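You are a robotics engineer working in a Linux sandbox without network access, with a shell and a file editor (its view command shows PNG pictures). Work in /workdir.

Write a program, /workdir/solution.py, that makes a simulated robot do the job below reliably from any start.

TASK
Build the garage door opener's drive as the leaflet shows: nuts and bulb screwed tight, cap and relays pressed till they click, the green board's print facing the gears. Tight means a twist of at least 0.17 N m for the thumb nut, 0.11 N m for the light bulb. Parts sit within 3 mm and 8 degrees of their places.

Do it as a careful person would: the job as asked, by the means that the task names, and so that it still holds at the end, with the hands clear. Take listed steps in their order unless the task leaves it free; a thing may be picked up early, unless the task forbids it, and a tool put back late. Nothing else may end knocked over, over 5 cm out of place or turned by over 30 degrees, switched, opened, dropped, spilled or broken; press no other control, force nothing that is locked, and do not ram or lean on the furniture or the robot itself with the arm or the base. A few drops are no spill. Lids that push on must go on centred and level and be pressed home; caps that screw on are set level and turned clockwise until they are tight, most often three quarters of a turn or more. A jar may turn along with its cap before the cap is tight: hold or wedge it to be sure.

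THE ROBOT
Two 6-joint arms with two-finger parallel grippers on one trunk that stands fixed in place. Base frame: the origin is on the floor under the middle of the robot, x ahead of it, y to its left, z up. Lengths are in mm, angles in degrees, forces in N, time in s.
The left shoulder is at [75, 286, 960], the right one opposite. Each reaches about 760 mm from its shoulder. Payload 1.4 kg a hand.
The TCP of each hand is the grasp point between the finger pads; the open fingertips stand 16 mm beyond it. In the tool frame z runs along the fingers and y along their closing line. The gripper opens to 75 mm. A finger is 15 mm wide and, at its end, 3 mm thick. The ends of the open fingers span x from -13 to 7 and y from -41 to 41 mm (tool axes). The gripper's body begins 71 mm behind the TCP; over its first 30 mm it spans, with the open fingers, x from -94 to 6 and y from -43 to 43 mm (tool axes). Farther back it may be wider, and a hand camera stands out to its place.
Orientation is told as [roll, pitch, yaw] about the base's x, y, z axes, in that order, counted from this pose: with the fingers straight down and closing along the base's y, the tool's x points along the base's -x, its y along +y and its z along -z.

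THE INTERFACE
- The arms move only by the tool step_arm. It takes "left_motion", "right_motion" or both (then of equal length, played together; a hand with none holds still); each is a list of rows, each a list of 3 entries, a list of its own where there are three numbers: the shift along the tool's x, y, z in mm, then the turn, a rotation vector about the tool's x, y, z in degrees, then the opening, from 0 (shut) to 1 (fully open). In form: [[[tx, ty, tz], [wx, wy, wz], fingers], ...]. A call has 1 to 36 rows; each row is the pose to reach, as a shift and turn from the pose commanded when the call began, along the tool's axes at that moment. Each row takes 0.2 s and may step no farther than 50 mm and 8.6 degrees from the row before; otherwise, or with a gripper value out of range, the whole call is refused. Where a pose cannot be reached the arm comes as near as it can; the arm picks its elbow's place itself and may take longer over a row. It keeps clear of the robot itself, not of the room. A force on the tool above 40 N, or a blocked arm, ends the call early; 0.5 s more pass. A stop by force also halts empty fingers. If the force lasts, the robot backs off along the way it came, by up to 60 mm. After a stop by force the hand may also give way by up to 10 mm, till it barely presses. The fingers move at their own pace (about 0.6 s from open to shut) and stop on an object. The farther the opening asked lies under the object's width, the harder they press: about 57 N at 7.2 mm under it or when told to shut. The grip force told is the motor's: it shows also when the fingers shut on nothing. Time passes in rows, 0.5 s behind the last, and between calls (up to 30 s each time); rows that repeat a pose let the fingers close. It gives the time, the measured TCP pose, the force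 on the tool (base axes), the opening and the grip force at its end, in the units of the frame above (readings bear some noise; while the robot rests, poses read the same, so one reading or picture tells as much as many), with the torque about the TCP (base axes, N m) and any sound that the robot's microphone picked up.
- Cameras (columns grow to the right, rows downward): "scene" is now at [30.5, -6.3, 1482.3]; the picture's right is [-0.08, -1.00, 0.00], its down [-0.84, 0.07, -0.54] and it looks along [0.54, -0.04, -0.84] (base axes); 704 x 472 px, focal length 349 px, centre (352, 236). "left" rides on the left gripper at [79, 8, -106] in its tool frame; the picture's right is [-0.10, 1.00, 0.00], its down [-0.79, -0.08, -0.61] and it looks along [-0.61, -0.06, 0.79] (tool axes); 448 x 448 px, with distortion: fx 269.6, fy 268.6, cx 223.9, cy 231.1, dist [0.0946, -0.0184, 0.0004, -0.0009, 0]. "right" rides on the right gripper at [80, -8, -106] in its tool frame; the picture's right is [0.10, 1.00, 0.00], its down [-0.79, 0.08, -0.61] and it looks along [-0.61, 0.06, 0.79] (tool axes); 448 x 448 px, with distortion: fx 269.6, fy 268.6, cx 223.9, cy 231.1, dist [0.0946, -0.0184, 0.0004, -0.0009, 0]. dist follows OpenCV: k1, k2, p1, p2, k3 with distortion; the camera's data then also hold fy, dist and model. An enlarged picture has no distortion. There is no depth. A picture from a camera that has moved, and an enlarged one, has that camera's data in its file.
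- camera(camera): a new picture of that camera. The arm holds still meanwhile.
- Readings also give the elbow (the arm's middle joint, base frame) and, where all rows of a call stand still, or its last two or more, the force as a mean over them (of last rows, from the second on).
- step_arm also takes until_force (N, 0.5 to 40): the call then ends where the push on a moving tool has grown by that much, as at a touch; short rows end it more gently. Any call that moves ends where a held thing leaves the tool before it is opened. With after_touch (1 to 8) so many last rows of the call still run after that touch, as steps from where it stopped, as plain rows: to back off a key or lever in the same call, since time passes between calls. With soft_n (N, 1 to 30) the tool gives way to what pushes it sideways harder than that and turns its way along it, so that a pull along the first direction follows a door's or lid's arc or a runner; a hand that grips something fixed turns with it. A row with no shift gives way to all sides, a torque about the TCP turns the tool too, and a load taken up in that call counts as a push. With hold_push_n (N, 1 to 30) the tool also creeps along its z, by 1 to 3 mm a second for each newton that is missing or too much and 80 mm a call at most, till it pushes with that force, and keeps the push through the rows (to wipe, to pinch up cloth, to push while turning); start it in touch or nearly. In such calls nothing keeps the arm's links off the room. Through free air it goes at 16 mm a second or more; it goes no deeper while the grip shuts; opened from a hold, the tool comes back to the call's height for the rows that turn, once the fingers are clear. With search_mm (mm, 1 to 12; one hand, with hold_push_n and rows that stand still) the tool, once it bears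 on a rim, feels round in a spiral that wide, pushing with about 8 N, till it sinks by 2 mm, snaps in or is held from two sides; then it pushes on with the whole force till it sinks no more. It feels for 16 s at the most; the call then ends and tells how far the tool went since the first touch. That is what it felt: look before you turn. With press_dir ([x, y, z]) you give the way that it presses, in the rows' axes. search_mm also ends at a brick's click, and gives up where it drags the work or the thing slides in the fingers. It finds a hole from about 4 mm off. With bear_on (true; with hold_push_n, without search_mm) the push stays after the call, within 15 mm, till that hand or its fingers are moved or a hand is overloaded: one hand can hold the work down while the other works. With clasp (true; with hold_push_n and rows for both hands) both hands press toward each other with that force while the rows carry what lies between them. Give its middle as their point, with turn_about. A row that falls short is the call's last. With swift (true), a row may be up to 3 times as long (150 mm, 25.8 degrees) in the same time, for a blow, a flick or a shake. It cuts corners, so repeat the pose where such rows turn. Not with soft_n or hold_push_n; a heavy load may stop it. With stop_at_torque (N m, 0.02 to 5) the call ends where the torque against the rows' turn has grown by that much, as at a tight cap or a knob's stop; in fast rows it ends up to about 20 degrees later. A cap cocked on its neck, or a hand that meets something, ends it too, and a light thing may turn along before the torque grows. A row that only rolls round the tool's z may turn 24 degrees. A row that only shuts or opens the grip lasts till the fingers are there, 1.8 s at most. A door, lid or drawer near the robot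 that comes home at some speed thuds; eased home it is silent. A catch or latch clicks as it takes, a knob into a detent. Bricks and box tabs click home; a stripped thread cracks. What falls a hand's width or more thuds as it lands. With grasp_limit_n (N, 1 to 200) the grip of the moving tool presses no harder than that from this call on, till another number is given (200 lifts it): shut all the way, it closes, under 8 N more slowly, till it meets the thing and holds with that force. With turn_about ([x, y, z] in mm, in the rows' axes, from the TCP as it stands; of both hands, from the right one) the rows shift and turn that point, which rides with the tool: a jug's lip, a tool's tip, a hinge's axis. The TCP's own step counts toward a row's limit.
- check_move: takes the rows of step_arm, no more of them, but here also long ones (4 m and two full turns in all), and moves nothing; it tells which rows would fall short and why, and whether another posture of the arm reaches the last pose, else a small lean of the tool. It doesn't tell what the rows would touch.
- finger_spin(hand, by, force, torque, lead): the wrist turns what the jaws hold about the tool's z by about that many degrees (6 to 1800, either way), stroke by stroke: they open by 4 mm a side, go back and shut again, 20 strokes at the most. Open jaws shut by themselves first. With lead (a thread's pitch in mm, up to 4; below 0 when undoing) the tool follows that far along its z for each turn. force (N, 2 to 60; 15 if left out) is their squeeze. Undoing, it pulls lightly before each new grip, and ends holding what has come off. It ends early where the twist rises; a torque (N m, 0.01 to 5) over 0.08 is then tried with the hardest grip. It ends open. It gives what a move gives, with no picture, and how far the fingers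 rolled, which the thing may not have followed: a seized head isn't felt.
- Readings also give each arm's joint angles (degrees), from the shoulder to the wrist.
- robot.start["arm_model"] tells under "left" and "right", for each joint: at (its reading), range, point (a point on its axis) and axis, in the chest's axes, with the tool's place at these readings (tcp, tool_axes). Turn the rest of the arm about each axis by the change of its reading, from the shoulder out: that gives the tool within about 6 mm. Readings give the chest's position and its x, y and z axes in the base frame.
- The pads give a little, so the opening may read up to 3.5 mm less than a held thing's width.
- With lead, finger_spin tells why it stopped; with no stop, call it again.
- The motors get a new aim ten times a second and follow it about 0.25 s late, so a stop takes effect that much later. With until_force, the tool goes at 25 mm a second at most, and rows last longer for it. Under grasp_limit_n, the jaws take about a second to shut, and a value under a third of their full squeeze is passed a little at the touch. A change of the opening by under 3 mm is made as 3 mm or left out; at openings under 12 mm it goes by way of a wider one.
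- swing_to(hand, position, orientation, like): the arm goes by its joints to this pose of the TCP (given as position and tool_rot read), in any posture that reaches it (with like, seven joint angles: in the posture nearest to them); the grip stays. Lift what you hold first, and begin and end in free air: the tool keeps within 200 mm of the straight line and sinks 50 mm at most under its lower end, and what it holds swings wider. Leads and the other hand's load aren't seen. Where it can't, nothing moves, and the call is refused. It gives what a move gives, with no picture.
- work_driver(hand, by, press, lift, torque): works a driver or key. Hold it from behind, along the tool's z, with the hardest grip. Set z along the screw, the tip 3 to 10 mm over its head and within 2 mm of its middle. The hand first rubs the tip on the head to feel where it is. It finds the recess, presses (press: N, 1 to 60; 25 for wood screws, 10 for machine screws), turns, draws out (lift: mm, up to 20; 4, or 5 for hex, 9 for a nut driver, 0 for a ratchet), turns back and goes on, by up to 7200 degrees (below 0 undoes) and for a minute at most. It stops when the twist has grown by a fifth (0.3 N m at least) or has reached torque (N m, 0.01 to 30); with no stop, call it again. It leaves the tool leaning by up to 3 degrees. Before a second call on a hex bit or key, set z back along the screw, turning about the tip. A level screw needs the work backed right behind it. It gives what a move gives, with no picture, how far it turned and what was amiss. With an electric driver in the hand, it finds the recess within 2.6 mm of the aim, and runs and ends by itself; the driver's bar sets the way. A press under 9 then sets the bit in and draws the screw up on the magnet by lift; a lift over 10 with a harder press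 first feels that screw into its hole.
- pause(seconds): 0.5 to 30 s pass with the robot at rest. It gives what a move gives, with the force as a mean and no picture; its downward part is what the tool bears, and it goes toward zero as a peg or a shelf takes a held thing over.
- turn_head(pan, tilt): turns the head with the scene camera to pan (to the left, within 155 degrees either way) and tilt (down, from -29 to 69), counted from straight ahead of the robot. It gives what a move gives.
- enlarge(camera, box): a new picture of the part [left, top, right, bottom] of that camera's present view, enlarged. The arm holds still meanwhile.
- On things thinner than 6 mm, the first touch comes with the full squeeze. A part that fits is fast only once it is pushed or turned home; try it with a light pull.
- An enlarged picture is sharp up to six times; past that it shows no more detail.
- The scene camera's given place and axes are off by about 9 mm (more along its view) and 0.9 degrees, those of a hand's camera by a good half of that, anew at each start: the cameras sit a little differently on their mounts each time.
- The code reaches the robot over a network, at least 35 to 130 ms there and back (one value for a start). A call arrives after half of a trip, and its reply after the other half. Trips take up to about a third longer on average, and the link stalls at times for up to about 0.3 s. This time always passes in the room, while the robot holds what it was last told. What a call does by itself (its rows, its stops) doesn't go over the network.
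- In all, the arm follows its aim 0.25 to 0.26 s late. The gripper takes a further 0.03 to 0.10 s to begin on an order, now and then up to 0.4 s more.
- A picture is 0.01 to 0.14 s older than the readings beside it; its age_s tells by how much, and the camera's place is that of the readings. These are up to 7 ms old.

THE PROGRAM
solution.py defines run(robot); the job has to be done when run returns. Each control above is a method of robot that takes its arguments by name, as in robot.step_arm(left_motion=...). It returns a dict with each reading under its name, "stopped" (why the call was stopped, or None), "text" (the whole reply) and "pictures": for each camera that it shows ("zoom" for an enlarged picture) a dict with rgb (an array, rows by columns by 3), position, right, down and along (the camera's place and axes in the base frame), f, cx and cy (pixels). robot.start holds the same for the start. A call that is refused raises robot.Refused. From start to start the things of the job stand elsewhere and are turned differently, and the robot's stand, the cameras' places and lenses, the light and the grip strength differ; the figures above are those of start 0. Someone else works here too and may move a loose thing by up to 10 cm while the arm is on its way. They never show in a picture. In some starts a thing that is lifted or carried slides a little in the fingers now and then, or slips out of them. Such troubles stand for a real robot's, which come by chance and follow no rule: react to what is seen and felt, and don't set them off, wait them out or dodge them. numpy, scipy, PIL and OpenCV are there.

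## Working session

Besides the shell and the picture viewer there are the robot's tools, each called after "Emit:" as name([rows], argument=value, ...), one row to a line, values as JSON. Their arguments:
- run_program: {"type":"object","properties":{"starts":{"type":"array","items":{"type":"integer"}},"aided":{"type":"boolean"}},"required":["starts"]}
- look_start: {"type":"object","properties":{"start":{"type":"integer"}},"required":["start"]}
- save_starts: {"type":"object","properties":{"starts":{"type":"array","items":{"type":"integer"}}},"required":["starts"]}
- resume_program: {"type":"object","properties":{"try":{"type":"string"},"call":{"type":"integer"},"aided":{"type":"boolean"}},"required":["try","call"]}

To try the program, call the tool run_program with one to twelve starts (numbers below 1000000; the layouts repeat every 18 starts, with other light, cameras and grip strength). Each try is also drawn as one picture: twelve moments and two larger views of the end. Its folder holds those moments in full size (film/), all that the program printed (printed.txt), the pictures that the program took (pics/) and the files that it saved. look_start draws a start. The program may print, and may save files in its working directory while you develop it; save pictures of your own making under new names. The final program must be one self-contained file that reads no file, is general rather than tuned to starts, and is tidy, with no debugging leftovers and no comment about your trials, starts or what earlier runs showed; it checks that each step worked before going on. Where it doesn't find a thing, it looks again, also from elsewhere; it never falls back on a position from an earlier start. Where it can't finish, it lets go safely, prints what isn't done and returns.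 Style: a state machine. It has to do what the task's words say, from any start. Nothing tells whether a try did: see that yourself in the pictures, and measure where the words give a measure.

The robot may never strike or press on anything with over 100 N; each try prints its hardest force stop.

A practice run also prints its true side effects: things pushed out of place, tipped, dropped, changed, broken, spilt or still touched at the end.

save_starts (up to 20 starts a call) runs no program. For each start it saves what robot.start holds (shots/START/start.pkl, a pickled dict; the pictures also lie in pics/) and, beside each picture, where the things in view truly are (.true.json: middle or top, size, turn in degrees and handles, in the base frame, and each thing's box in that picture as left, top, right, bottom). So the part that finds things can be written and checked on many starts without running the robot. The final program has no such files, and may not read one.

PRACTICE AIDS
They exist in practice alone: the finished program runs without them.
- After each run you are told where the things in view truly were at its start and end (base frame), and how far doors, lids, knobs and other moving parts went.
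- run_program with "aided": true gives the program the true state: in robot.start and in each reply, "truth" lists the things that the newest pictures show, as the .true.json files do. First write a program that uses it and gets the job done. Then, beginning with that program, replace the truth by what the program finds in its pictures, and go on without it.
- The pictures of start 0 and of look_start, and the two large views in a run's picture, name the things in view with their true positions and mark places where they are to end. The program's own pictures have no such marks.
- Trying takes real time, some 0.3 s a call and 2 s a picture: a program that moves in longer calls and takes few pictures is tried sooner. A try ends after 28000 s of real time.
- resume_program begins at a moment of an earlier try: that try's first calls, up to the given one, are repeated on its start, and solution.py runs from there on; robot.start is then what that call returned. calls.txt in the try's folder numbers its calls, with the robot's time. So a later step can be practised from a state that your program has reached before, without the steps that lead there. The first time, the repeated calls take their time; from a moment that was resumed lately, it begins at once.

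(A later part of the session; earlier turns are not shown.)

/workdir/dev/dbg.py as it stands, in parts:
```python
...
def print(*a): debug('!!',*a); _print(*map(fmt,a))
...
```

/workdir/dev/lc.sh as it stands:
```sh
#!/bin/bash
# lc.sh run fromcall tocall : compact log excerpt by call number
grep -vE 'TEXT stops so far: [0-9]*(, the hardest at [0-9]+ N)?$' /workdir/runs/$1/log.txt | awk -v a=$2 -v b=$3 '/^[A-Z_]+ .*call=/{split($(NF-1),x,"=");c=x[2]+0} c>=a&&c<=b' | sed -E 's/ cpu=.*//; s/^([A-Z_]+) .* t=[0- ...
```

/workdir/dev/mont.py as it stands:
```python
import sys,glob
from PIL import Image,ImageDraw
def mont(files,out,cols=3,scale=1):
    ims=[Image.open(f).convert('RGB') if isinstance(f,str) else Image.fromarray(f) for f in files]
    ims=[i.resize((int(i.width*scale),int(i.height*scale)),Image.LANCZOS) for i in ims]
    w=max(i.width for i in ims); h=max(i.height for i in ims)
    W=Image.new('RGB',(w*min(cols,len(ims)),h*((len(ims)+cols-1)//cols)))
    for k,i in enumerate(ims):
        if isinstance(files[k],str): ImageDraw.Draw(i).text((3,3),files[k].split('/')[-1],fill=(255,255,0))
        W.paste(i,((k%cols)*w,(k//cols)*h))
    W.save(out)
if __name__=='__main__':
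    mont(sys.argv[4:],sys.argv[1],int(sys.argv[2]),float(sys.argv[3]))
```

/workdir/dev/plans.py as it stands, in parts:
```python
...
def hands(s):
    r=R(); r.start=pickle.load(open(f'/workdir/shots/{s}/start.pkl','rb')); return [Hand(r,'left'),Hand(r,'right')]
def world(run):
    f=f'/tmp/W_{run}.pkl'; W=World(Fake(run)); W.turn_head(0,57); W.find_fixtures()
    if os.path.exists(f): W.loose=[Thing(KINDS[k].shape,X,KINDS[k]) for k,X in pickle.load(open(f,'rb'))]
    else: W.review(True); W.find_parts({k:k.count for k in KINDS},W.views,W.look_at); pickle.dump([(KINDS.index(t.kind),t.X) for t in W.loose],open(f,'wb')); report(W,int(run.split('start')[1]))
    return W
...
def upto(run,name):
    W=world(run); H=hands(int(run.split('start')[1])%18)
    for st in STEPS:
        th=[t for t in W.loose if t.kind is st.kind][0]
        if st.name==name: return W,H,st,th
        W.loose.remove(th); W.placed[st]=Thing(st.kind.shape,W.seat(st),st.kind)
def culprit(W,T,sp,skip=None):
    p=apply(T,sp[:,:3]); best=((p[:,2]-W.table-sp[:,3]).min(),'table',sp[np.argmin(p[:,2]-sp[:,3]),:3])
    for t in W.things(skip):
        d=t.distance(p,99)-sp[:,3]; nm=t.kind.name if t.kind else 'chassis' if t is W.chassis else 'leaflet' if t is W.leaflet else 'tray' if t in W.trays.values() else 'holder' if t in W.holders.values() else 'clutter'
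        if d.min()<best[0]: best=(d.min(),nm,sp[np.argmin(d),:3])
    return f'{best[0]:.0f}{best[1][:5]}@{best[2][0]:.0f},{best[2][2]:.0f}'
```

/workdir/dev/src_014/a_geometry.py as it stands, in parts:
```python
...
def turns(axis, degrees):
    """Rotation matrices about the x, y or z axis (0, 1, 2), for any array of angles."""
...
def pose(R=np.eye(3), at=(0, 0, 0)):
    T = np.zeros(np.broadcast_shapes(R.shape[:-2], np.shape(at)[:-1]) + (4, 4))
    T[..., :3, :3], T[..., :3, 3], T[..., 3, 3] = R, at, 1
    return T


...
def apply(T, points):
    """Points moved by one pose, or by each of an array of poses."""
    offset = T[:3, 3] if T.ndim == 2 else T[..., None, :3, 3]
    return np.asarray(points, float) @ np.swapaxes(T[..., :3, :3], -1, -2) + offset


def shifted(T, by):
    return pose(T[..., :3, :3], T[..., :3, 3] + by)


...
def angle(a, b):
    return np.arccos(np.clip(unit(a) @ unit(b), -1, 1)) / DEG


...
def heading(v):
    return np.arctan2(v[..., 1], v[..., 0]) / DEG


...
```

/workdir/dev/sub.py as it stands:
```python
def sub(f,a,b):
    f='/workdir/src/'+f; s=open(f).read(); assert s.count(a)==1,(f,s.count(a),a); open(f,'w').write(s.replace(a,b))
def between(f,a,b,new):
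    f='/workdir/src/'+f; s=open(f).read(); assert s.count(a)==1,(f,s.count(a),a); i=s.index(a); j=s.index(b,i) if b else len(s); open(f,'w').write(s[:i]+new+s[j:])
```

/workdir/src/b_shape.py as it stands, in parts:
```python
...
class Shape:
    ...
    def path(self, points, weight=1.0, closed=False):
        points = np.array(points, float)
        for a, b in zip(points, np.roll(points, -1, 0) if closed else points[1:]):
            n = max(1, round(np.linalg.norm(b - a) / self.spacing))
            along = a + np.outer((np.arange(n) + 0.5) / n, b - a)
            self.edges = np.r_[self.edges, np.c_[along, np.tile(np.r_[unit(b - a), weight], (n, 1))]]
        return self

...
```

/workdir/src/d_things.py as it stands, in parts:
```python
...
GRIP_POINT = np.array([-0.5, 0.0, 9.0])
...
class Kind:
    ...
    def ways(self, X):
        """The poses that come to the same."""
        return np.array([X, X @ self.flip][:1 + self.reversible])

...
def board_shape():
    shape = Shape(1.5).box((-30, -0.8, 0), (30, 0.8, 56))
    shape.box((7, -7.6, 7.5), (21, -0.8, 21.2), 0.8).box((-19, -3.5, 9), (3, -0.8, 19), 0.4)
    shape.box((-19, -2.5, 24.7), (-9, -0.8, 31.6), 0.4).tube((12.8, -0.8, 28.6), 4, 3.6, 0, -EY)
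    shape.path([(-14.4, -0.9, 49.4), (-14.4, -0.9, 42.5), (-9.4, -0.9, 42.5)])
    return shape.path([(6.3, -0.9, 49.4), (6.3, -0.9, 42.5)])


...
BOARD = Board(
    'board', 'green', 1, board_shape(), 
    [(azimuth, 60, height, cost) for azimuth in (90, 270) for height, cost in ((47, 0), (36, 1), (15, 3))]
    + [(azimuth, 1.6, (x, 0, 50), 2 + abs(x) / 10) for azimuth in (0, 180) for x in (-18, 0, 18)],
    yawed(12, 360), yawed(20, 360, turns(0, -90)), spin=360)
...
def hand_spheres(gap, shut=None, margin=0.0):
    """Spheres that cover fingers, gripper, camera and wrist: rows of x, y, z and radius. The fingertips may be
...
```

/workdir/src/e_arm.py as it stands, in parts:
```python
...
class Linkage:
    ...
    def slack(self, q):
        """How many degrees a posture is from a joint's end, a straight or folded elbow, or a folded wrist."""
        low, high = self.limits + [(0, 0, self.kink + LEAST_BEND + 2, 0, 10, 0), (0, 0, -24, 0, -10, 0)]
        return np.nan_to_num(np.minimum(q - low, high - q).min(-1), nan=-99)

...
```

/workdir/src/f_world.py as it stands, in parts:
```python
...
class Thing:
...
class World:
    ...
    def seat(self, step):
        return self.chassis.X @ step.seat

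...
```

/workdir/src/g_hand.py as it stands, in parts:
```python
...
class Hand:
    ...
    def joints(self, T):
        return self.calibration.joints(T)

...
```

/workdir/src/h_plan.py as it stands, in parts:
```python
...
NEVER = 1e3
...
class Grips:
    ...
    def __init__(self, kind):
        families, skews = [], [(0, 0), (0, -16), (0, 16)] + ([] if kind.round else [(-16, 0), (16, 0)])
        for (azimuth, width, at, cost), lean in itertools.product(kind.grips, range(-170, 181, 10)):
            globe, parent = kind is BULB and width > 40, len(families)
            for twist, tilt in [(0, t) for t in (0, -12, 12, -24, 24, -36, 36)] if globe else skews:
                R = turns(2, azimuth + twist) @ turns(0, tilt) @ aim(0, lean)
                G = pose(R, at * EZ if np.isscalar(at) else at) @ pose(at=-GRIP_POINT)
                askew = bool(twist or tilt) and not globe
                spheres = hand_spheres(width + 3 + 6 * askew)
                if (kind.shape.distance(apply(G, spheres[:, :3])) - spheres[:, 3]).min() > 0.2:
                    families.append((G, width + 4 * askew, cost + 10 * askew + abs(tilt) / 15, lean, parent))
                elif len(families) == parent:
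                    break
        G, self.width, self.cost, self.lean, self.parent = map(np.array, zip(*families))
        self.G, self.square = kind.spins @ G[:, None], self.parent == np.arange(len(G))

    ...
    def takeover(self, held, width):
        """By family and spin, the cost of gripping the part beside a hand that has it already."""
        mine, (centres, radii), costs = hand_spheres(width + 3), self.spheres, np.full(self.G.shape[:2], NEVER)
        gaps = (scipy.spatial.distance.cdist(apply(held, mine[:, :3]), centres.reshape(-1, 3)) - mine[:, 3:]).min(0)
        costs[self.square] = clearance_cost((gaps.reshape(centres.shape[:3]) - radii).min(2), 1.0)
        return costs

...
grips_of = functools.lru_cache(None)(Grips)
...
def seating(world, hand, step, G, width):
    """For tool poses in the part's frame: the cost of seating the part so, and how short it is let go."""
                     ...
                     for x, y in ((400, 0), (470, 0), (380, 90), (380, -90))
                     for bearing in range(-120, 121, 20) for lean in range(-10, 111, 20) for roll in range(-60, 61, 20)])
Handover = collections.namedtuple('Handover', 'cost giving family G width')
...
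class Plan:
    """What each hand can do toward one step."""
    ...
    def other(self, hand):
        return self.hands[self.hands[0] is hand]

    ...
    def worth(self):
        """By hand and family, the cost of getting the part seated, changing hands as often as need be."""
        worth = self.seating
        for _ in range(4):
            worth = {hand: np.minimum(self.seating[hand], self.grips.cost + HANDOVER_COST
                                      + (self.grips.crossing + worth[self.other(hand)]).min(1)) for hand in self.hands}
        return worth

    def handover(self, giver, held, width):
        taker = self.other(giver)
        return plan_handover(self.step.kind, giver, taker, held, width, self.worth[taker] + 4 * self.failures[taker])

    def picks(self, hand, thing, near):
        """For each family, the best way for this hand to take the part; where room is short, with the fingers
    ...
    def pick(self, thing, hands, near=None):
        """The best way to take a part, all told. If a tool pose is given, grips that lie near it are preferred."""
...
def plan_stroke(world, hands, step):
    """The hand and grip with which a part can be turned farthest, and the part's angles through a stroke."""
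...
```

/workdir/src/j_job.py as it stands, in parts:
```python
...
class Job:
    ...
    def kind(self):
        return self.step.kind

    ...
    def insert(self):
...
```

```bash
cd /workdir/dev; export OMP_NUM_THREADS=1; cat > /tmp/b.py <<'E'
import sys; sys.path.insert(0,'/workdir/dev')
from plans import *
for run in ['008_start6','011_start11']:
    W,H,st,th=upto(run,'board'); g=grips_of(BOARD); print(run)
    for h in H:
      for az in (90,270):
       for lean in (40,45,50,55):
        for ht in (47,53):
          G=pose(turns(2,az)@aim(0,lean),ht*EZ)@pose(at=-GRIP_POINT)
          T=W.seat(st)@G; sl=[h.linkage.slack(h.joints(shifted(T,l*EZ))) for l in (0,48)]
          if min(sl)>-3:
            sp=hand_spheres(66,60,margin=5)
            print('     ',h.side[0],az,lean,ht,np.round(sl),culprit(W,T,sp),culprit(W,shifted(T,8*EZ),sp),culprit(W,shifted(T,12*EZ),sp))
E
python /tmp/b.py; ./lc.sh 014_start24 0 9999 | grep -n "board" | head; awk '/^[A-Z_]+ .*call=/{c=$0} /!!/{print c,$0}' ../runs/014_start24/log.txt | cut -c1-220
```

```text
008_start6
      l 90 45 47 [18. 13.] -5cap@-12,-88 1cap@-12,-88 4cap@-12,-88
      l 90 45 53 [17. 12.] -1cap@-12,-88 6cap@-12,-88 9cap@-12,-88
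      l 90 50 47 [27. 24.] -12cap@-12,-88 -6cap@-12,-88 -3limit@84,-112
      l 90 50 53 [27. 24.] -7cap@-12,-88 -2limit@84,-112 1limit@84,-112
      l 90 55 47 [34. 33.] -16limit@84,-112 -12limit@84,-112 -10limit@84,-112
      l 90 55 53 [34. 32.] -14limit@84,-112 -8limit@84,-112 -6limit@84,-112
      r 90 45 47 [14. 10.] -5cap@-12,-88 1cap@-12,-88 4cap@-12,-88
      r 90 45 53 [14.  9.] -1cap@-12,-88 6cap@-12,-88 9cap@-12,-88
      r 90 50 47 [25. 22.] -12cap@-12,-88 -6cap@-12,-88 -3limit@84,-112
      r 90 50 53 [25. 22.] -7cap@-12,-88 -2limit@84,-112 1limit@84,-112
      r 90 55 47 [33. 32.] -16limit@84,-112 -12limit@84,-112 -10limit@84,-112
      r 90 55 53 [33. 31.] -14limit@84,-112 -8limit@84,-112 -6limit@84,-112
011_start11
      l 90 40 47 [8. 2.] 2cap@-12,-88 8cap@-12,-88 11cap@-12,-88
      l 90 40 53 [8. 1.] 6cap@-12,-88 13cap@-12,-88 16cap@-12,-88
      l 90 45 47 [21. 17.] -5cap@-12,-88 1cap@-12,-88 4cap@-12,-88
      l 90 45 53 [21. 17.] -1cap@-12,-88 6cap@-12,-88 9cap@-12,-88
      l 90 50 47 [30. 28.] -12cap@-12,-88 -6cap@-12,-88 -3limit@84,-112
      l 90 50 53 [30. 27.] -7cap@-12,-88 -2limit@84,-112 1limit@84,-112
      l 90 55 47 [37. 36.] -16limit@84,-112 -12limit@84,-112 -10limit@84,-112
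      l 90 55 53 [37. 35.] -14limit@84,-112 -8limit@84,-112 -6limit@84,-112
      r 90 45 47 [17. 13.] -5cap@-12,-88 1cap@-12,-88 4cap@-12,-88
      r 90 45 53 [17. 12.] -1cap@-12,-88 6cap@-12,-88 9cap@-12,-88
      r 90 50 47 [27. 24.] -12cap@-12,-88 -6cap@-12,-88 -3limit@84,-112
      r 90 50 53 [27. 24.] -7cap@-12,-88 -2limit@84,-112 1limit@84,-112
      r 90 55 47 [35. 33.] -16limit@84,-112 -12limit@84,-112 -10limit@84,-112
      r 90 55 53 [35. 33.] -14limit@84,-112 -8limit@84,-112 -6limit@84,-112
119:FINISH@609 | !! not done: second thumb nut, sprocket, cap, board, capacitor, first relay, second relay, bulb 
160:VERIFY@740 | #172 bearings r 0.58 144 [-1.9 1.2 -2.2] | #173 sight r 0.29 20 [0.3 0.8 -9.4] turn 1.60 | lag l [-0.1 -0.2 1.0 -0.5 -0.2 0.3] | #174 bearings l 0.69 280 [0.8 2.2 1.0] | #175 sight l 0.16 132 [-7.7 -4.2 -16.7] turn 3.60 | #176 bearings r 0.57 280 [3.3 0.9 -1.6] | #177 sight r 0.15 136 [-5.2 -0.4 -10.1] turn 6.00 | !! board: the part is not to be seen in its place 
162:LOCATE@753 | chassis 0.72 [-0.08 0.07 -0.00 0.00 -0.00 0.04] | found board [0.40 0.31 0.39 0.00] [622.2 -272.4 752.1] | found board [0.40 0.31 0.34 0.00] [621.7 -272.1 752.5] | found board [0.40 0.32 0.34 0.00] [622.1 -272.3 752.2] | found relay [1.3 0.0] [449.2 -252.8 762.0] | found relay [1.3 0.0] [565.0 -426.4 754.7] | found bulb [1.2 0.0] [759.6 -304.1 754.0] | found capacitor [1.0 0.0] [747.3 -243.9 759.6] | !! board: the part is not to be seen 
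164:LOCATE@769 | chassis 0.72 [-0.08 0.07 -0.00 0.00 -0.00 0.04] | found board [0.41 0.32 0.36 0.00] [622.2 -272.4 752.4] | found board [0.40 0.31 0.32 0.00] [622.1 -272.3 752.2] | found board [0.40 0.32 0.34 0.00] [622.2 -272.4 752.1] | found relay [1.3 0.0] [449.2 -252.8 762.0] | found relay [1.3 0.0] [564.8 -426.3 754.9] | found bulb [1.2 0.0] [759.2 -303.9 754.3] | found capacitor [1.0 0.0] [747.7 -244.1 759.3] | !! board: the part is not to be seen 
165:FINISH@784 | !! not done: board, capacitor, first relay, second relay, bulb 
VERIFY upper bushing t=467 call=346 cpu=79    !! upper bushing: the part does not sit in its place
SCREW second thumb nut t=917 call=581 cpu=101    !! second thumb nut: the right arm was stopped: stopped in row 7 (right hand): the force on the tool passed its limit at 40 N (the readings are from after the stop); the c
RECOVER second thumb nut t=925 call=586 cpu=101    !! second thumb nut: the right arm was stopped: stopped in row 5 (right hand): the force on the tool passed its limit at 40 N (the readings are from after the stop); the
APPROACH second thumb nut t=958 call=606 cpu=113    !! second thumb nut: the part is no longer where it was
FINISH second thumb nut t=973 call=609 cpu=122    !! not done: second thumb nut, sprocket, cap, board, capacitor, first relay, second relay, bulb
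APPROACH sprocket t=983 call=616 cpu=125    !! sprocket: the part is no longer where it was
VERIFY board t=1143 call=740 cpu=148    !! board: the part is not to be seen in its place
LOCATE board t=1170 call=753 cpu=149    !! board: the part is not to be seen
LOCATE board t=1176 call=769 cpu=166    !! board: the part is not to be seen
FINISH board t=1176 call=784 cpu=183    !! not done: board, capacitor, first relay, second relay, bulb
HANDOVER bulb t=1497 call=977 cpu=218    !! bulb: the right arm was stopped: stopped in row 10 (right hand): the held thing left the tool; the commanded pose is now the measured one
HANDOVER bulb t=1533 call=999 cpu=223    !! bulb: the left hand finds no free way
SCREW bulb t=1586 call=1032 cpu=225    !! bulb: the chassis is not to be seen
FINISH bulb t=1592 call=1036 cpu=225    !! not done: bulb
FINISH bulb t=1600 call=1039 cpu=226    !! the drive is built
```

```bash
cd /workdir/dev; export OMP_NUM_THREADS=1; python - <<'E'
from sub import *
sub('h_plan.py',"itertools.product(kind.grips, range(-170, 181, 10)):","itertools.product(kind.grips, [*range(-170, 181, 10), 35, 45]):")
sub('d_things.py',"for height, cost in ((47, 0), (36, 1), (15, 3))]","for height, cost in ((47, 0), (53, 1.5), (36, 1), (15, 3))]")
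sub('d_things.py',"'board', 'green', 1, board_shape(), \n","'board', 'green', 1, board_shape(),\n")
E
cat > /tmp/b.py <<'E'
import sys; sys.path.insert(0,'/workdir/dev')
from plans import *
def ds(g,k): return f"lean{g.lean[k]} w{g.width[k]:.0f} {np.round(apply(g.G[k,0],GRIP_POINT)).astype(int)} y{np.round(g.G[k,0][:3,1],1)}"
for run in sys.argv[1:]:
    W,H,st,th=upto(run,'board'); g=grips_of(BOARD); t=time.time(); P=Plan(W,H,st); p=P.pick(th,H)
    print(run,round(time.time()-t),'s board at',th.X[:3,3].round(),round(heading(th.X[:3,0])),'tilt',round(angle(th.X[:3,2],EZ)),'seat',[round(P.seating[h].min()) for h in H])
    if p.cost>=NEVER: continue
    print('   pick',p.hand.side,round(p.cost),ds(g,p.family),'own',[round(o.cost) for o in P.picks(p.hand,th,None) if o.family==p.family])
    hand,G,w,f=p.hand,p.G,p.width,p.family
    for _ in range(4):
        c=seating(W,hand,st,G[None],w)[0][0]
        o=P.handover(hand,G,w)
        if c<=24 or o.cost+12>=min(c,NEVER): print('   seat',round(c)); break
        print('   ->',round(o.cost),ds(g,o.family),'takeover',round(g.takeover(G,w)[o.family].min()),'worth',round(P.worth[P.other(hand)][o.family])); hand,G,w=P.other(hand),o.G,o.width
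E
python /tmp/b.py 008_start6 011_start11 011_start13 011_start14 > /tmp/b1.txt & python /tmp/b.py 011_start17 008_start1 011_start10 008_start2 008_start4; wait; cat /tmp/b1.txt
```

```text
011_start17 7 s board at [ 591. -276.  736.] 91 tilt 0 seat [1, 25]
   pick right 50 lean35 w60 [ 0  0 53] y[ 1. -0.  0.] own [1]
   -> 36 lean-70 w60 [ 0  0 36] y[ 1. -0.  0.] takeover 5 worth 31
   -> 18 lean-160 w60 [ 0  0 15] y[-1.  0.  0.] takeover 2 worth 16
   -> 12 lean40 w60 [ 0  0 53] y[-1.  0.  0.] takeover 0 worth 3
   seat 2
008_start1 1 s board at [ 564. -158.  735.] 88 tilt 0 seat [0, 1000]
   pick right 42 lean45 w2 [ 0  0 50] y[0. 1. 0.] own [1]
   -> 27 lean110 w60 [ 0  0 47] y[ 1. -0.  0.] takeover 0 worth 27
   -> 17 lean-150 w60 [ 0  0 15] y[ 1. -0.  0.] takeover 0 worth 15
   -> 27 lean100 w60 [ 0  0 47] y[ 1. -0.  0.] takeover 0 worth 27
   -> 16 lean-160 w60 [ 0  0 15] y[ 1. -0.  0.] takeover 0 worth 15
011_start10 1 s board at [ 603. -245.  757.] 89 tilt 0 seat [1, 17]
   pick right 45 lean30 w60 [ 0  0 47] y[ 1. -0.  0.] own [0]
   -> 32 lean120 w60 [ 0  0 15] y[ 1. -0.  0.] takeover 0 worth 32
   -> 42 lean45 w2 [ 0  0 50] y[0. 1. 0.] takeover 0 worth 42
   -> 28 lean110 w60 [ 0  0 47] y[ 1. -0.  0.] takeover 0 worth 28
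   -> 17 lean-150 w60 [ 0  0 15] y[ 1. -0.  0.] takeover 0 worth 16
008_start2 1 s board at [ 622. -352.  748.] 89 tilt 0 seat [25, 4]
   pick right 32 lean30 w60 [ 0  0 47] y[ 1. -0.  0.] own [0]
   -> 19 lean120 w60 [ 0  0 15] y[ 1. -0.  0.] takeover 0 worth 19
   -> 13 lean40 w60 [ 0  0 53] y[-1.  0.  0.] takeover 0 worth 4
   seat 2
008_start4 1 s board at [ 559. -215.  754.] -91 tilt 0 seat [1, 25]
   pick right 31 lean50 w2 [18  0 50] y[-0. -1.  0.] own [6]
   seat 21
008_start6 0 s board at [ 628. -295.  744.] -86 tilt 0 seat [13, 15]
   pick right 16 lean45 w60 [ 0  0 53] y[-1.  0.  0.] own [1]
   seat 13
011_start11 0 s board at [ 630. -294.  739.] -89 tilt 0 seat [12, 13]
   pick right 14 lean45 w60 [ 0  0 53] y[-1.  0.  0.] own [1]
   seat 11
011_start13 1 s board at [ 626. -211.  755.] 89 tilt 0 seat [1, 1000]
   pick right 50 lean35 w60 [ 0  0 53] y[ 1. -0.  0.] own [1]
   -> 36 lean-70 w60 [ 0  0 36] y[ 1. -0.  0.] takeover 5 worth 31
   -> 18 lean-160 w60 [ 0  0 15] y[-1.  0.  0.] takeover 2 worth 16
   -> 12 lean40 w60 [ 0  0 53] y[-1.  0.  0.] takeover 0 worth 3
   seat 2
011_start14 1 s board at [ 603. -219.  745.] 89 tilt 0 seat [1, 26]
   pick right 50 lean35 w60 [ 0  0 53] y[ 1. -0.  0.] own [1]
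   -> 35 lean-70 w60 [ 0  0 36] y[ 1. -0.  0.] takeover 5 worth 31
   -> 18 lean-160 w60 [ 0  0 15] y[-1.  0.  0.] takeover 2 worth 16
   -> 12 lean40 w60 [ 0  0 53] y[-1.  0.  0.] takeover 0 worth 3
   seat 2
```

```bash
cd /workdir/dev; export OMP_NUM_THREADS=1; python - <<'E'
from sub import *
sub('h_plan.py',"for roll in range(-60, 61, 20)])","for roll in range(-100, 101, 20)])")
E
cat > /tmp/b.py <<'E'
import sys; sys.path.insert(0,'/workdir/dev')
from plans import *
def ds(g,k): return f"{g.lean[k]}/w{g.width[k]:.0f}@{np.round(apply(g.G[k,0],GRIP_POINT)).astype(int)[2]}"
for run in sys.argv[1:]:
    W=world(run); H=hands(int(run.split('start')[1])%18); out=[]; t=time.process_time()
    for st in STEPS:
        P=Plan(W,H,st); g=P.grips; c=[(P.pick(t_,H),t_) for t_ in W.loose if t_.kind is st.kind]
        if c:
          p,th=min(c,key=lambda a:a[0].cost); W.loose.remove(th)
          if p.cost>=NEVER: out.append(st.name+':NEVER')
          elif p.cost>12:
            s=f'{st.name[-6:]}={p.cost:.0f}:{p.hand.side[0]}{ds(g,p.family)}'; hand,G,w=p.hand,p.G,p.width
            for _ in range(6):
                cs=seating(W,hand,st,st.kind.spins@inv(st.kind.ways(inv(G)))[:,None],w)[0].min()
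                if cs<=24: s+=f'|{cs:.0f}'; break
                o=P.handover(hand,G,w)
                if o.cost+12>=min(cs,NEVER): s+=f'|{cs:.0f}'; break
                s+='>'+ds(g,o.family); hand,G,w=P.other(hand),o.G,o.width
            out.append(s)
        if st.thread:
            try: k=plan_stroke(W,H,st); out.append(f'<{k.hand.side[0]}{np.ptp(k.angles):.0f}@{angle(-k.G[:3,2],EZ):.0f}>')
            except Trouble: out.append('<NOSTROKE>')
        W.placed[st]=Thing(st.kind.shape,W.seat(st),st.kind)
    print(run[9:],round(time.process_time()-t),' '.join(out),flush=True)
E
cp /tmp/b.py chains.py; python chains.py 008_start{0..8} > /tmp/b1.txt & python chains.py 011_start{9..17} > /tmp/b2.txt; wait; cat /tmp/b1.txt /tmp/b2.txt
```

```text
0 45 ushing=13:l30/w26@18|11 plate=24:l40/w32@7>50/w32@5|2 ushing=13:l30/w26@18|12 <l120@35> <r120@35> board=24:r40/w6@50|17  relay=18:r90/w26@2>20/w20@28|1 bulb=15:r120/w45@53>35/w45@53|1 <l60@40>
1 51 ushing=27:l180/w19@2>45/w26@18|13 <l135@0> <l135@0> board=42:r45/w2@50>110/w60@47>-150/w60@15>35/w60@47|1 acitor=13:r100/w35@32>20/w35@48|0  relay=17:r-90/w26@7>0/w20@23|1  relay=18:r90/w26@2>20/w20@28|1 bulb=13:r120/w45@53>0/w45@53|0 <l135@10>
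2 44 ushing=13:l30/w26@18|11 plate=16:l-30/w32@5|8 ushing=27:l160/w19@2>30/w26@18|12 <l120@45> <r120@30> cap=17:r150/w20@1>35/w20@13|3 board=32:r30/w60@47>120/w60@15>40/w60@53|2  relay=14:r-50/w26@23|3 <l30@40>
3 29 ushing=13:l30/w26@18|12 <l135@30> <r120@35>  relay=20:l120/w26@23>20/w20@28|0  relay=26:r50/w30@23|2 bulb=22:r120/w45@53>30/w45@53|1 <l90@35>
4 29 ushing=15:l60/w26@18|14 <l135@10> <l135@10> board=31:r50/w2@50|21  relay=17:r-90/w26@7>0/w20@23|1  relay=18:r130/w26@28>20/w20@28|1 bulb=19:r-90/w45@53>20/w45@53|0 <l135@30>
5 25 plate=24:l50/w32@7>40/w32@5|1 ushing=14:l40/w26@18|12 <r105@35> <r135@20> board=29:r40/w60@47>130/w60@15>30/w60@47|3  relay=14:r-50/w26@23|3  relay=28:r90/w26@23>170/w20@7>40/w26@23|1 <r30@35>
6 25 ushing=13:l30/w26@18|11 ushing=13:l30/w26@18|12 <l120@30> <r105@40> board=16:r45/w60@53|13  relay=27:r110/w20@2>50/w20@28|5 bulb=48:r-80/w45@53>35/w45@53|1 <l75@35>
7 33 e gear=17:l150/w58@3>20/w25@26|1 plate=24:l50/w32@7>40/w32@5|1 ushing=14:r35/w26@18|12 <r120@35> <r135@10> board=22:r30/w6@50>120/w60@15>30/w60@47|1  relay=19:r100/w26@7>30/w20@28|1  relay=20:r-80/w26@7>50/w20@23|3 <r45@30>
8 26 ushing=13:l30/w26@18|11 ushing=20:l-50/w26@18|16 <l120@35> <r135@20> board=29:r30/w60@47>120/w60@15>30/w60@47|1  relay=23:r110/w26@7>50/w20@28|4 <l60@35>
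9 47 <l135@0> <l135@0> board=41:r60/w6@50>-50/w60@36|8  relay=17:r-90/w26@7>0/w20@23|1  relay=20:r100/w26@2>20/w26@28|0 <l135@0>
10 46 e gear=18:l160/w58@3>35/w25@26|1 ushing=27:l170/w19@2>35/w26@18|12 <l135@10> <l135@30> board=45:r30/w60@47>120/w60@15>45/w2@50|14  relay=19:r90/w26@2>20/w20@28|0  relay=19:r90/w26@2>20/w20@28|1 bulb=23:r130/w45@53>30/w45@53|1 <l120@35>
11 42 ushing=13:l30/w26@18|11 ushing=13:l30/w26@18|12 <l120@30> <r120@40> cap=17:r180/w20@1>40/w20@13|4 board=14:r45/w60@53|11  relay=20:r100/w20@2>45/w20@28|2 bulb=17:r50/w45@53|16 <l75@35>
12 29 ushing=13:l30/w26@18|11 ushing=13:l30/w26@18|12 <r135@35> <r135@10> board=28:r30/w60@47>120/w60@15>30/w60@47|1  relay=28:r90/w26@23>170/w20@7>40/w26@23|1 <l75@35>
13 29 ushing=27:l180/w19@2>45/w26@18|13 <l135@10> <l120@30> board=50:r35/w60@53>-70/w60@36>-160/w60@15>40/w60@53|2 acitor=12:r-50/w35@48|3  relay=14:r50/w26@23|2 bulb=39:r30/w45@53>-110/w45@53>160/w26@12>30/w45@53|1 <l120@30>
14 30 <l135@10> <l135@30> board=50:r35/w60@53>-70/w60@36>-160/w60@15>40/w60@53|2  relay=18:r90/w26@2>20/w20@28|0  relay=19:r100/w26@7>30/w20@28|1 bulb=37:r20/w45@53>90/w45@53>170/w45@53>30/w45@53|1 <l135@35>
15 35 ushing=13:l30/w26@18|11 ushing=27:l160/w19@2>30/w26@18|12 <l120@40> mb nut=22:r-80/w25@3>50/w25@16|2 <r120@40> board=13:r40/w60@53|10  relay=20:r100/w26@2>45/w20@28|2  relay=27:r100/w26@2>50/w20@28|8 <l45@35>
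16 30 ushing=13:l30/w26@18|11 plate=24:l40/w32@7>50/w32@5|2 ushing=13:l30/w26@18|12 <l105@30> <r135@40> board=22:r35/w6@50>110/w60@47>35/w2@50|9  relay=18:r90/w26@2>20/w20@28|0  relay=18:r90/w26@2>20/w20@28|1 bulb=17:r50/w45@53|16 <l60@40>
17 32 <l135@10> <l135@30> cap=17:r180/w20@1>40/w20@13|4 board=50:r35/w60@53>-70/w60@36>-160/w60@15>40/w60@53|2  relay=16:r100/w20@2>20/w26@28|0  relay=20:r-80/w26@7>50/w20@23|3 bulb=16:r110/w45@53>30/w45@53|1 <l105@35>
```

```bash
cd /workdir/runs; for r in 014_start*; do echo "== $r"; awk '/^[A-Z_]+ .*call=/{c=$1"@"substr($(NF-1),6)} /!!/{$1="";print c,$0} /thud/{print c,"THUD"}' $r/log.txt | cut -c1-125 | sed -E 's/stopped: stopped in row [0-9]+ \([a-z ]+\)//' | grep -v "not done" | head -14; done
```

```text
== 014_start18
VERIFY@890  board: the part does not sit in its place
APPROACH@902  board: the part is no longer where it was
GRASP@927  board: the left arm cannot reach that far
SCREW@1120  bulb: the chassis is not to be seen
FINISH@1273  the drive is built
== 014_start19
PRESS@683  cap: the right arm was : the arm was blocked; the commanded pose is now the 
INSERT@757  board: the part does not go in
VERIFY@1134  bulb: the part does not sit in its place
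GRASP@1152  bulb: the left arm has fallen short
CARRY@1159  bulb: the left arm was : the held thing left the tool; the commanded pose i
FINISH@1162  the drive is built
== 014_start20
PRESS@799  cap: the left arm was : the arm was blocked; the commanded pose is now the me
HANDOVER@806  cap: the fingers did not close on the part
CARRY@1044  bulb: the chassis is not to be seen
CARRY@1048  bulb: the chassis is not to be seen
CARRY@1055  bulb: the chassis is not to be seen
FINISH@1064  the drive is built
== 014_start24
VERIFY@346  upper bushing: the part does not sit in its place
SCREW@581  second thumb nut: the right arm was : the force on the tool passed its limit
RECOVER@586  second thumb nut: the right arm was : the force on the tool passed its lim
APPROACH@606  second thumb nut: the part is no longer where it was
APPROACH@616  sprocket: the part is no longer where it was
VERIFY@740  board: the part is not to be seen in its place
LOCATE@753  board: the part is not to be seen
LOCATE@769  board: the part is not to be seen
HANDOVER@977  bulb: the right arm was : the held thing left the tool; the commanded po
HANDOVER@999  bulb: the left hand finds no free way
SCREW@1032  bulb: the chassis is not to be seen
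FINISH@1039  the drive is built
== 014_start27
GRASP@677  board: the right arm was : the held thing left the tool; the commanded pose 
FINISH@1004  the drive is built
== 014_start28
APPROACH@132  limit gear: the part is no longer where it was
GRASP@187  drive gear: the left arm was : the held thing left the tool; the commanded po
SCREW@426  first thumb nut: the fingers did not close on the part
INSERT@474  first thumb nut: the right arm cannot reach that far
INSERT@539  first thumb nut: the right arm cannot reach that far
SCREW@1111  bulb: the part is not to be seen on its thread
SCREW@1179  bulb: the part is not to be seen on its thread
SCREW@1207  bulb: the part is not to be seen on its thread
FINISH@1229  the drive is built
== 014_start30
APPROACH@125  limit gear: the part is no longer where it was
INSERT@785  board: the part does not go in
FINISH@1133  the drive is built
== 014_start33
GRASP@58  lower bushing: the left arm was : the held thing left the tool; the commanded 
GRASP@327  upper bushing: the fingers did not close on the part
VERIFY@387  upper bushing: the part does not sit in its place
INSERT@450  first thumb nut: the right arm cannot reach that far
SCREW@469  first thumb nut: the left arm was : the held thing left the tool; the command
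STUDY@594  first thumb nut: the left arm has fallen short
CARRY@1110  bulb: the chassis is not to be seen
SCREW@1135  bulb: the part does not screw home
```

```bash
cd /workdir/dev; export OMP_NUM_THREADS=1; cat > build.py <<'E'
import ast,glob,sys
HEAD='''"""Builds the garage door opener's drive with two arms, part by part in the leaflet's order.

The chassis, the trays and the parts are found by fitting their shapes to the edges in the cameras' pictures. The
same pictures teach where the hands truly are. Each part is looked at closely, taken, passed from hand to hand if
it lies the wrong way round, seated, pressed or screwed home, and looked at again before the next one is begun.
Lengths are in mm, angles in degrees, forces in N; a pose is a 4 x 4 matrix in the base frame.
"""
import collections
import enum
import functools
import itertools

import cv2
import numpy as np
import scipy.spatial.distance

'''
def build():
    parts=[]
    for f in sorted(glob.glob('/workdir/src/[a-y]_*.py')):
        s=open(f).read(); L=s.split('\n'); drop=set()
        for n in ast.walk(ast.parse(s)):
            if isinstance(n,ast.Expr) and isinstance(n.value,ast.Call) and getattr(n.value.func,'id','').startswith('debug'): drop|=set(range(n.lineno-1,n.end_lineno))
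        parts.append('\n'.join(l for i,l in enumerate(L) if i not in drop).strip('\n')+'\n')
    s=HEAD+'\n\n'.join(parts); ast.parse(s); assert 'debug' not in s
    return s
if __name__=='__main__':
    s=build(); open(sys.argv[1],'w').write(s); L=s.split('\n')
    print(len(L),'lines; over 120:',sum(len(l)>120 for l in L),'max',max(map(len,L)))
E
python build.py /tmp/sol.py; python -m pyflakes /tmp/sol.py 2>&1 | head; sed -n 1,140p ../src/a_geometry.py | sed -n 105,140p; grep -n "wood" ../src/*.py | cut -c1-150
```

```text
2478 lines; over 120: 28 max 165
python3.13: No module named pyflakes
def wrap(degrees, period=360):
    return (degrees + period / 2) % period - period / 2


def aim(bearing, lean, roll=0.0):
    """Tool axes: fingers down with the camera behind, leant toward the bearing, then sideways."""
    return turns(2, bearing) @ turns(1, -np.asarray(lean)) @ turns(0, roll) @ FINGERS_DOWN


def from_rpy(rpy):
    return aim(rpy[2], -rpy[1], rpy[0])


def to_rpy(R):
    R = R @ FINGERS_DOWN
    return [heading(R[2, [2, 1]]), -np.arcsin(R[2, 0]) / DEG, heading(R[:, 0])]


def spread(shift, turn):
    """The information matrix of a pose known to so many mm and degrees."""
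    return np.diag(1 / np.r_[np.broadcast_to(shift, 3), np.broadcast_to(turn, 3)] ** 2)


def recentred(information, arm):
    """An information matrix for nudges about a point that lies at arm from the present one."""
    lever = np.eye(6)
    lever[:3, 3:] = cross(arm, np.eye(3)).T * DEG
    return lever.T @ information @ lever


def in_axes(information, R):
    """An information matrix given along the axes R, restated in their parent's axes."""
    both = np.kron(np.eye(2), R[:3, :3])
    return both @ information @ both.T
../src/c_vision.py:62:    def colours(self, wood):
../src/c_vision.py:63:        """Masks of the parts' colours, judged against the hue of the bench's wood."""
../src/c_vision.py:65:        a, b, light = np.moveaxis(tones - np.r_[wood, np.percentile(tones[..., 2], 70)].astype(np.float32), 2, 0)
../src/f_world.py:53:        self.chassis = self.leaflet = self.camera = self.wood = None
../src/f_world.py:108:        grey = overview.colours(self.wood)
../src/f_world.py:187:        colours, ground = view.colours(self.wood), view.on_level(view.pixels(), self.table + 15)
../src/f_world.py:197:        self.wood = np.median(overview.tones()[..., :2], (0, 1))
../src/f_world.py:263:        colour = view.colours(self.wood)[kind.colour]
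../src/f_world.py:280:        masks = dict(view.colours(self.wood), changed=self.changed(view))
```

```bash
cd /workdir/dev; cat fake.py | head -50; ls ../runs/014_start30/dbg | head -30 | tr '\n' ' '; python mont.py /tmp/m.png 4 0.8 ../runs/014_start30/dbg/00{2,3,4,7}.jpg ../runs/014_start27/dbg/00{2,3,6,7}.jpg
```

```text
from parts import *
class Fake:
    def __init__(s,run):
        P=[loadpic(f) for f in sorted(glob.glob(f'/workdir/runs/{run}/pics/*.png')) if ('scene' in f or 'zoom' in f) and '000_' not in f]
        s.base=[p for p in P if p['rgb'].shape[1]==704 and p['cx']==352 and p['cy']==236][0]
        s.P=sorted([p for p in P if p['rgb'].shape[1]==704],key=lambda p:p['f'])
    def turn_head(s,**k): pass
    def camera(s,camera): return {'pictures':{'scene':s.base}}
    def enlarge(s,camera,box):
        k=704/(box[2]-box[0]); f=s.base['f']*k; c=(np.array([352,236])-box[:2])*k; out=np.zeros((472,704,3),np.uint8)
        for p in s.P:
            a=f/p['f']; im=p['rgb'] if a>.8 else cv2.GaussianBlur(p['rgb'],(0,0),.35/a)
            M=np.array([[a,0,c[0]-.5-a*(p['cx']-.5)],[0,a,c[1]-.5-a*(p['cy']-.5)]])
            m=cv2.warpAffine(np.ones((472,704),np.uint8),M,(704,472),flags=cv2.INTER_NEAREST); m=cv2.erode(m,np.ones((5,5)))>0
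            out[m]=cv2.warpAffine(im,M,(704,472),flags=cv2.INTER_CUBIC,borderMode=cv2.BORDER_REPLICATE)[m]
        return {'pictures':{'zoom':{**s.base,'rgb':out,'f':f,'cx':c[0],'cy':c[1]}}}
NAMES={'bushing':'flanged bushing','shaft':'drive shaft','sprocket':'chain sprocket','spacer':'long spacer','plate':'bearing plate','cap':'shaft cap','board':'logic board','capacitor':'start capacitor','relay':'motor relay','bulb':'light bulb'}
def report(W,s,quiet=True):
    T=truth(s%18); ch=[t for t in T if t['name']=='opener chassis'][0]; C=pose(turns(2,ch['yaw']),ch['centre'][:2]+[740]); fix=C@inv(W.chassis.X); out=[]
    for th in W.loose:
        c=apply(fix@th.X,th.kind.middle); L=[t for t in T if t['name']==NAMES.get(th.kind.name,th.kind.name)]; tilt=angle(th.X[:3,2],EZ)
        t=min(L,key=lambda t:norm(c-t['centre']),default=None)
        if t is None or norm(c-t['centre'])>30: out.append(f'{th.kind.name}? {c.round()} t{tilt:.0f}'); continue
        d=c-t['centre']; dt=tilt-t.get('tilt',0)
        if not quiet or norm(d)>6 or abs(dt)>8: out.append(f'{th.kind.name} d{d.round()} t{tilt:.0f}/{t.get("tilt",0)}')
    print(s,len(W.loose),'chassis',difference(W.chassis.X,C).round(1)[[0,1,2,5]],'; '.join(out))
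def show(W,views):
    return [draw(v,[(t.shape,t.X) for t in W.things()],1) for v in views]
if __name__=='__main__':
    ims=[]
    for run in sys.argv[1:]:
        t=time.process_time(); W=World(Fake(run)); W.turn_head(0,57); ok=W.find_fixtures(); t1=time.process_time()
        W.review(True); W.find_parts({k:k.count for k in KINDS},W.views,W.look_at); print(ok,W.leaflet is not None,round(t1-t,1),round(time.process_time()-t1,1),end=' '); report(W,int(run.split('start')[1]))
        ims+=show(W,[W.look_over(*z) for z in W.ZONES.values()])
    mont(ims,"/tmp/a%s.png"%sys.argv[1][-1],2,1)
001.jpg 001.pkl 002.jpg 002.pkl 003.jpg 003.pkl 004.jpg 004.pkl 005.jpg 005.pkl 006.jpg 006.pkl 007.jpg 007.pkl 008.jpg 008.pkl 009.jpg 009.pkl 010.jpg 010.pkl 011.jpg 011.pkl 012.jpg 012.pkl 013.jpg 013.pkl 014.jpg 014.pkl 015.jpg 015.pkl 
```

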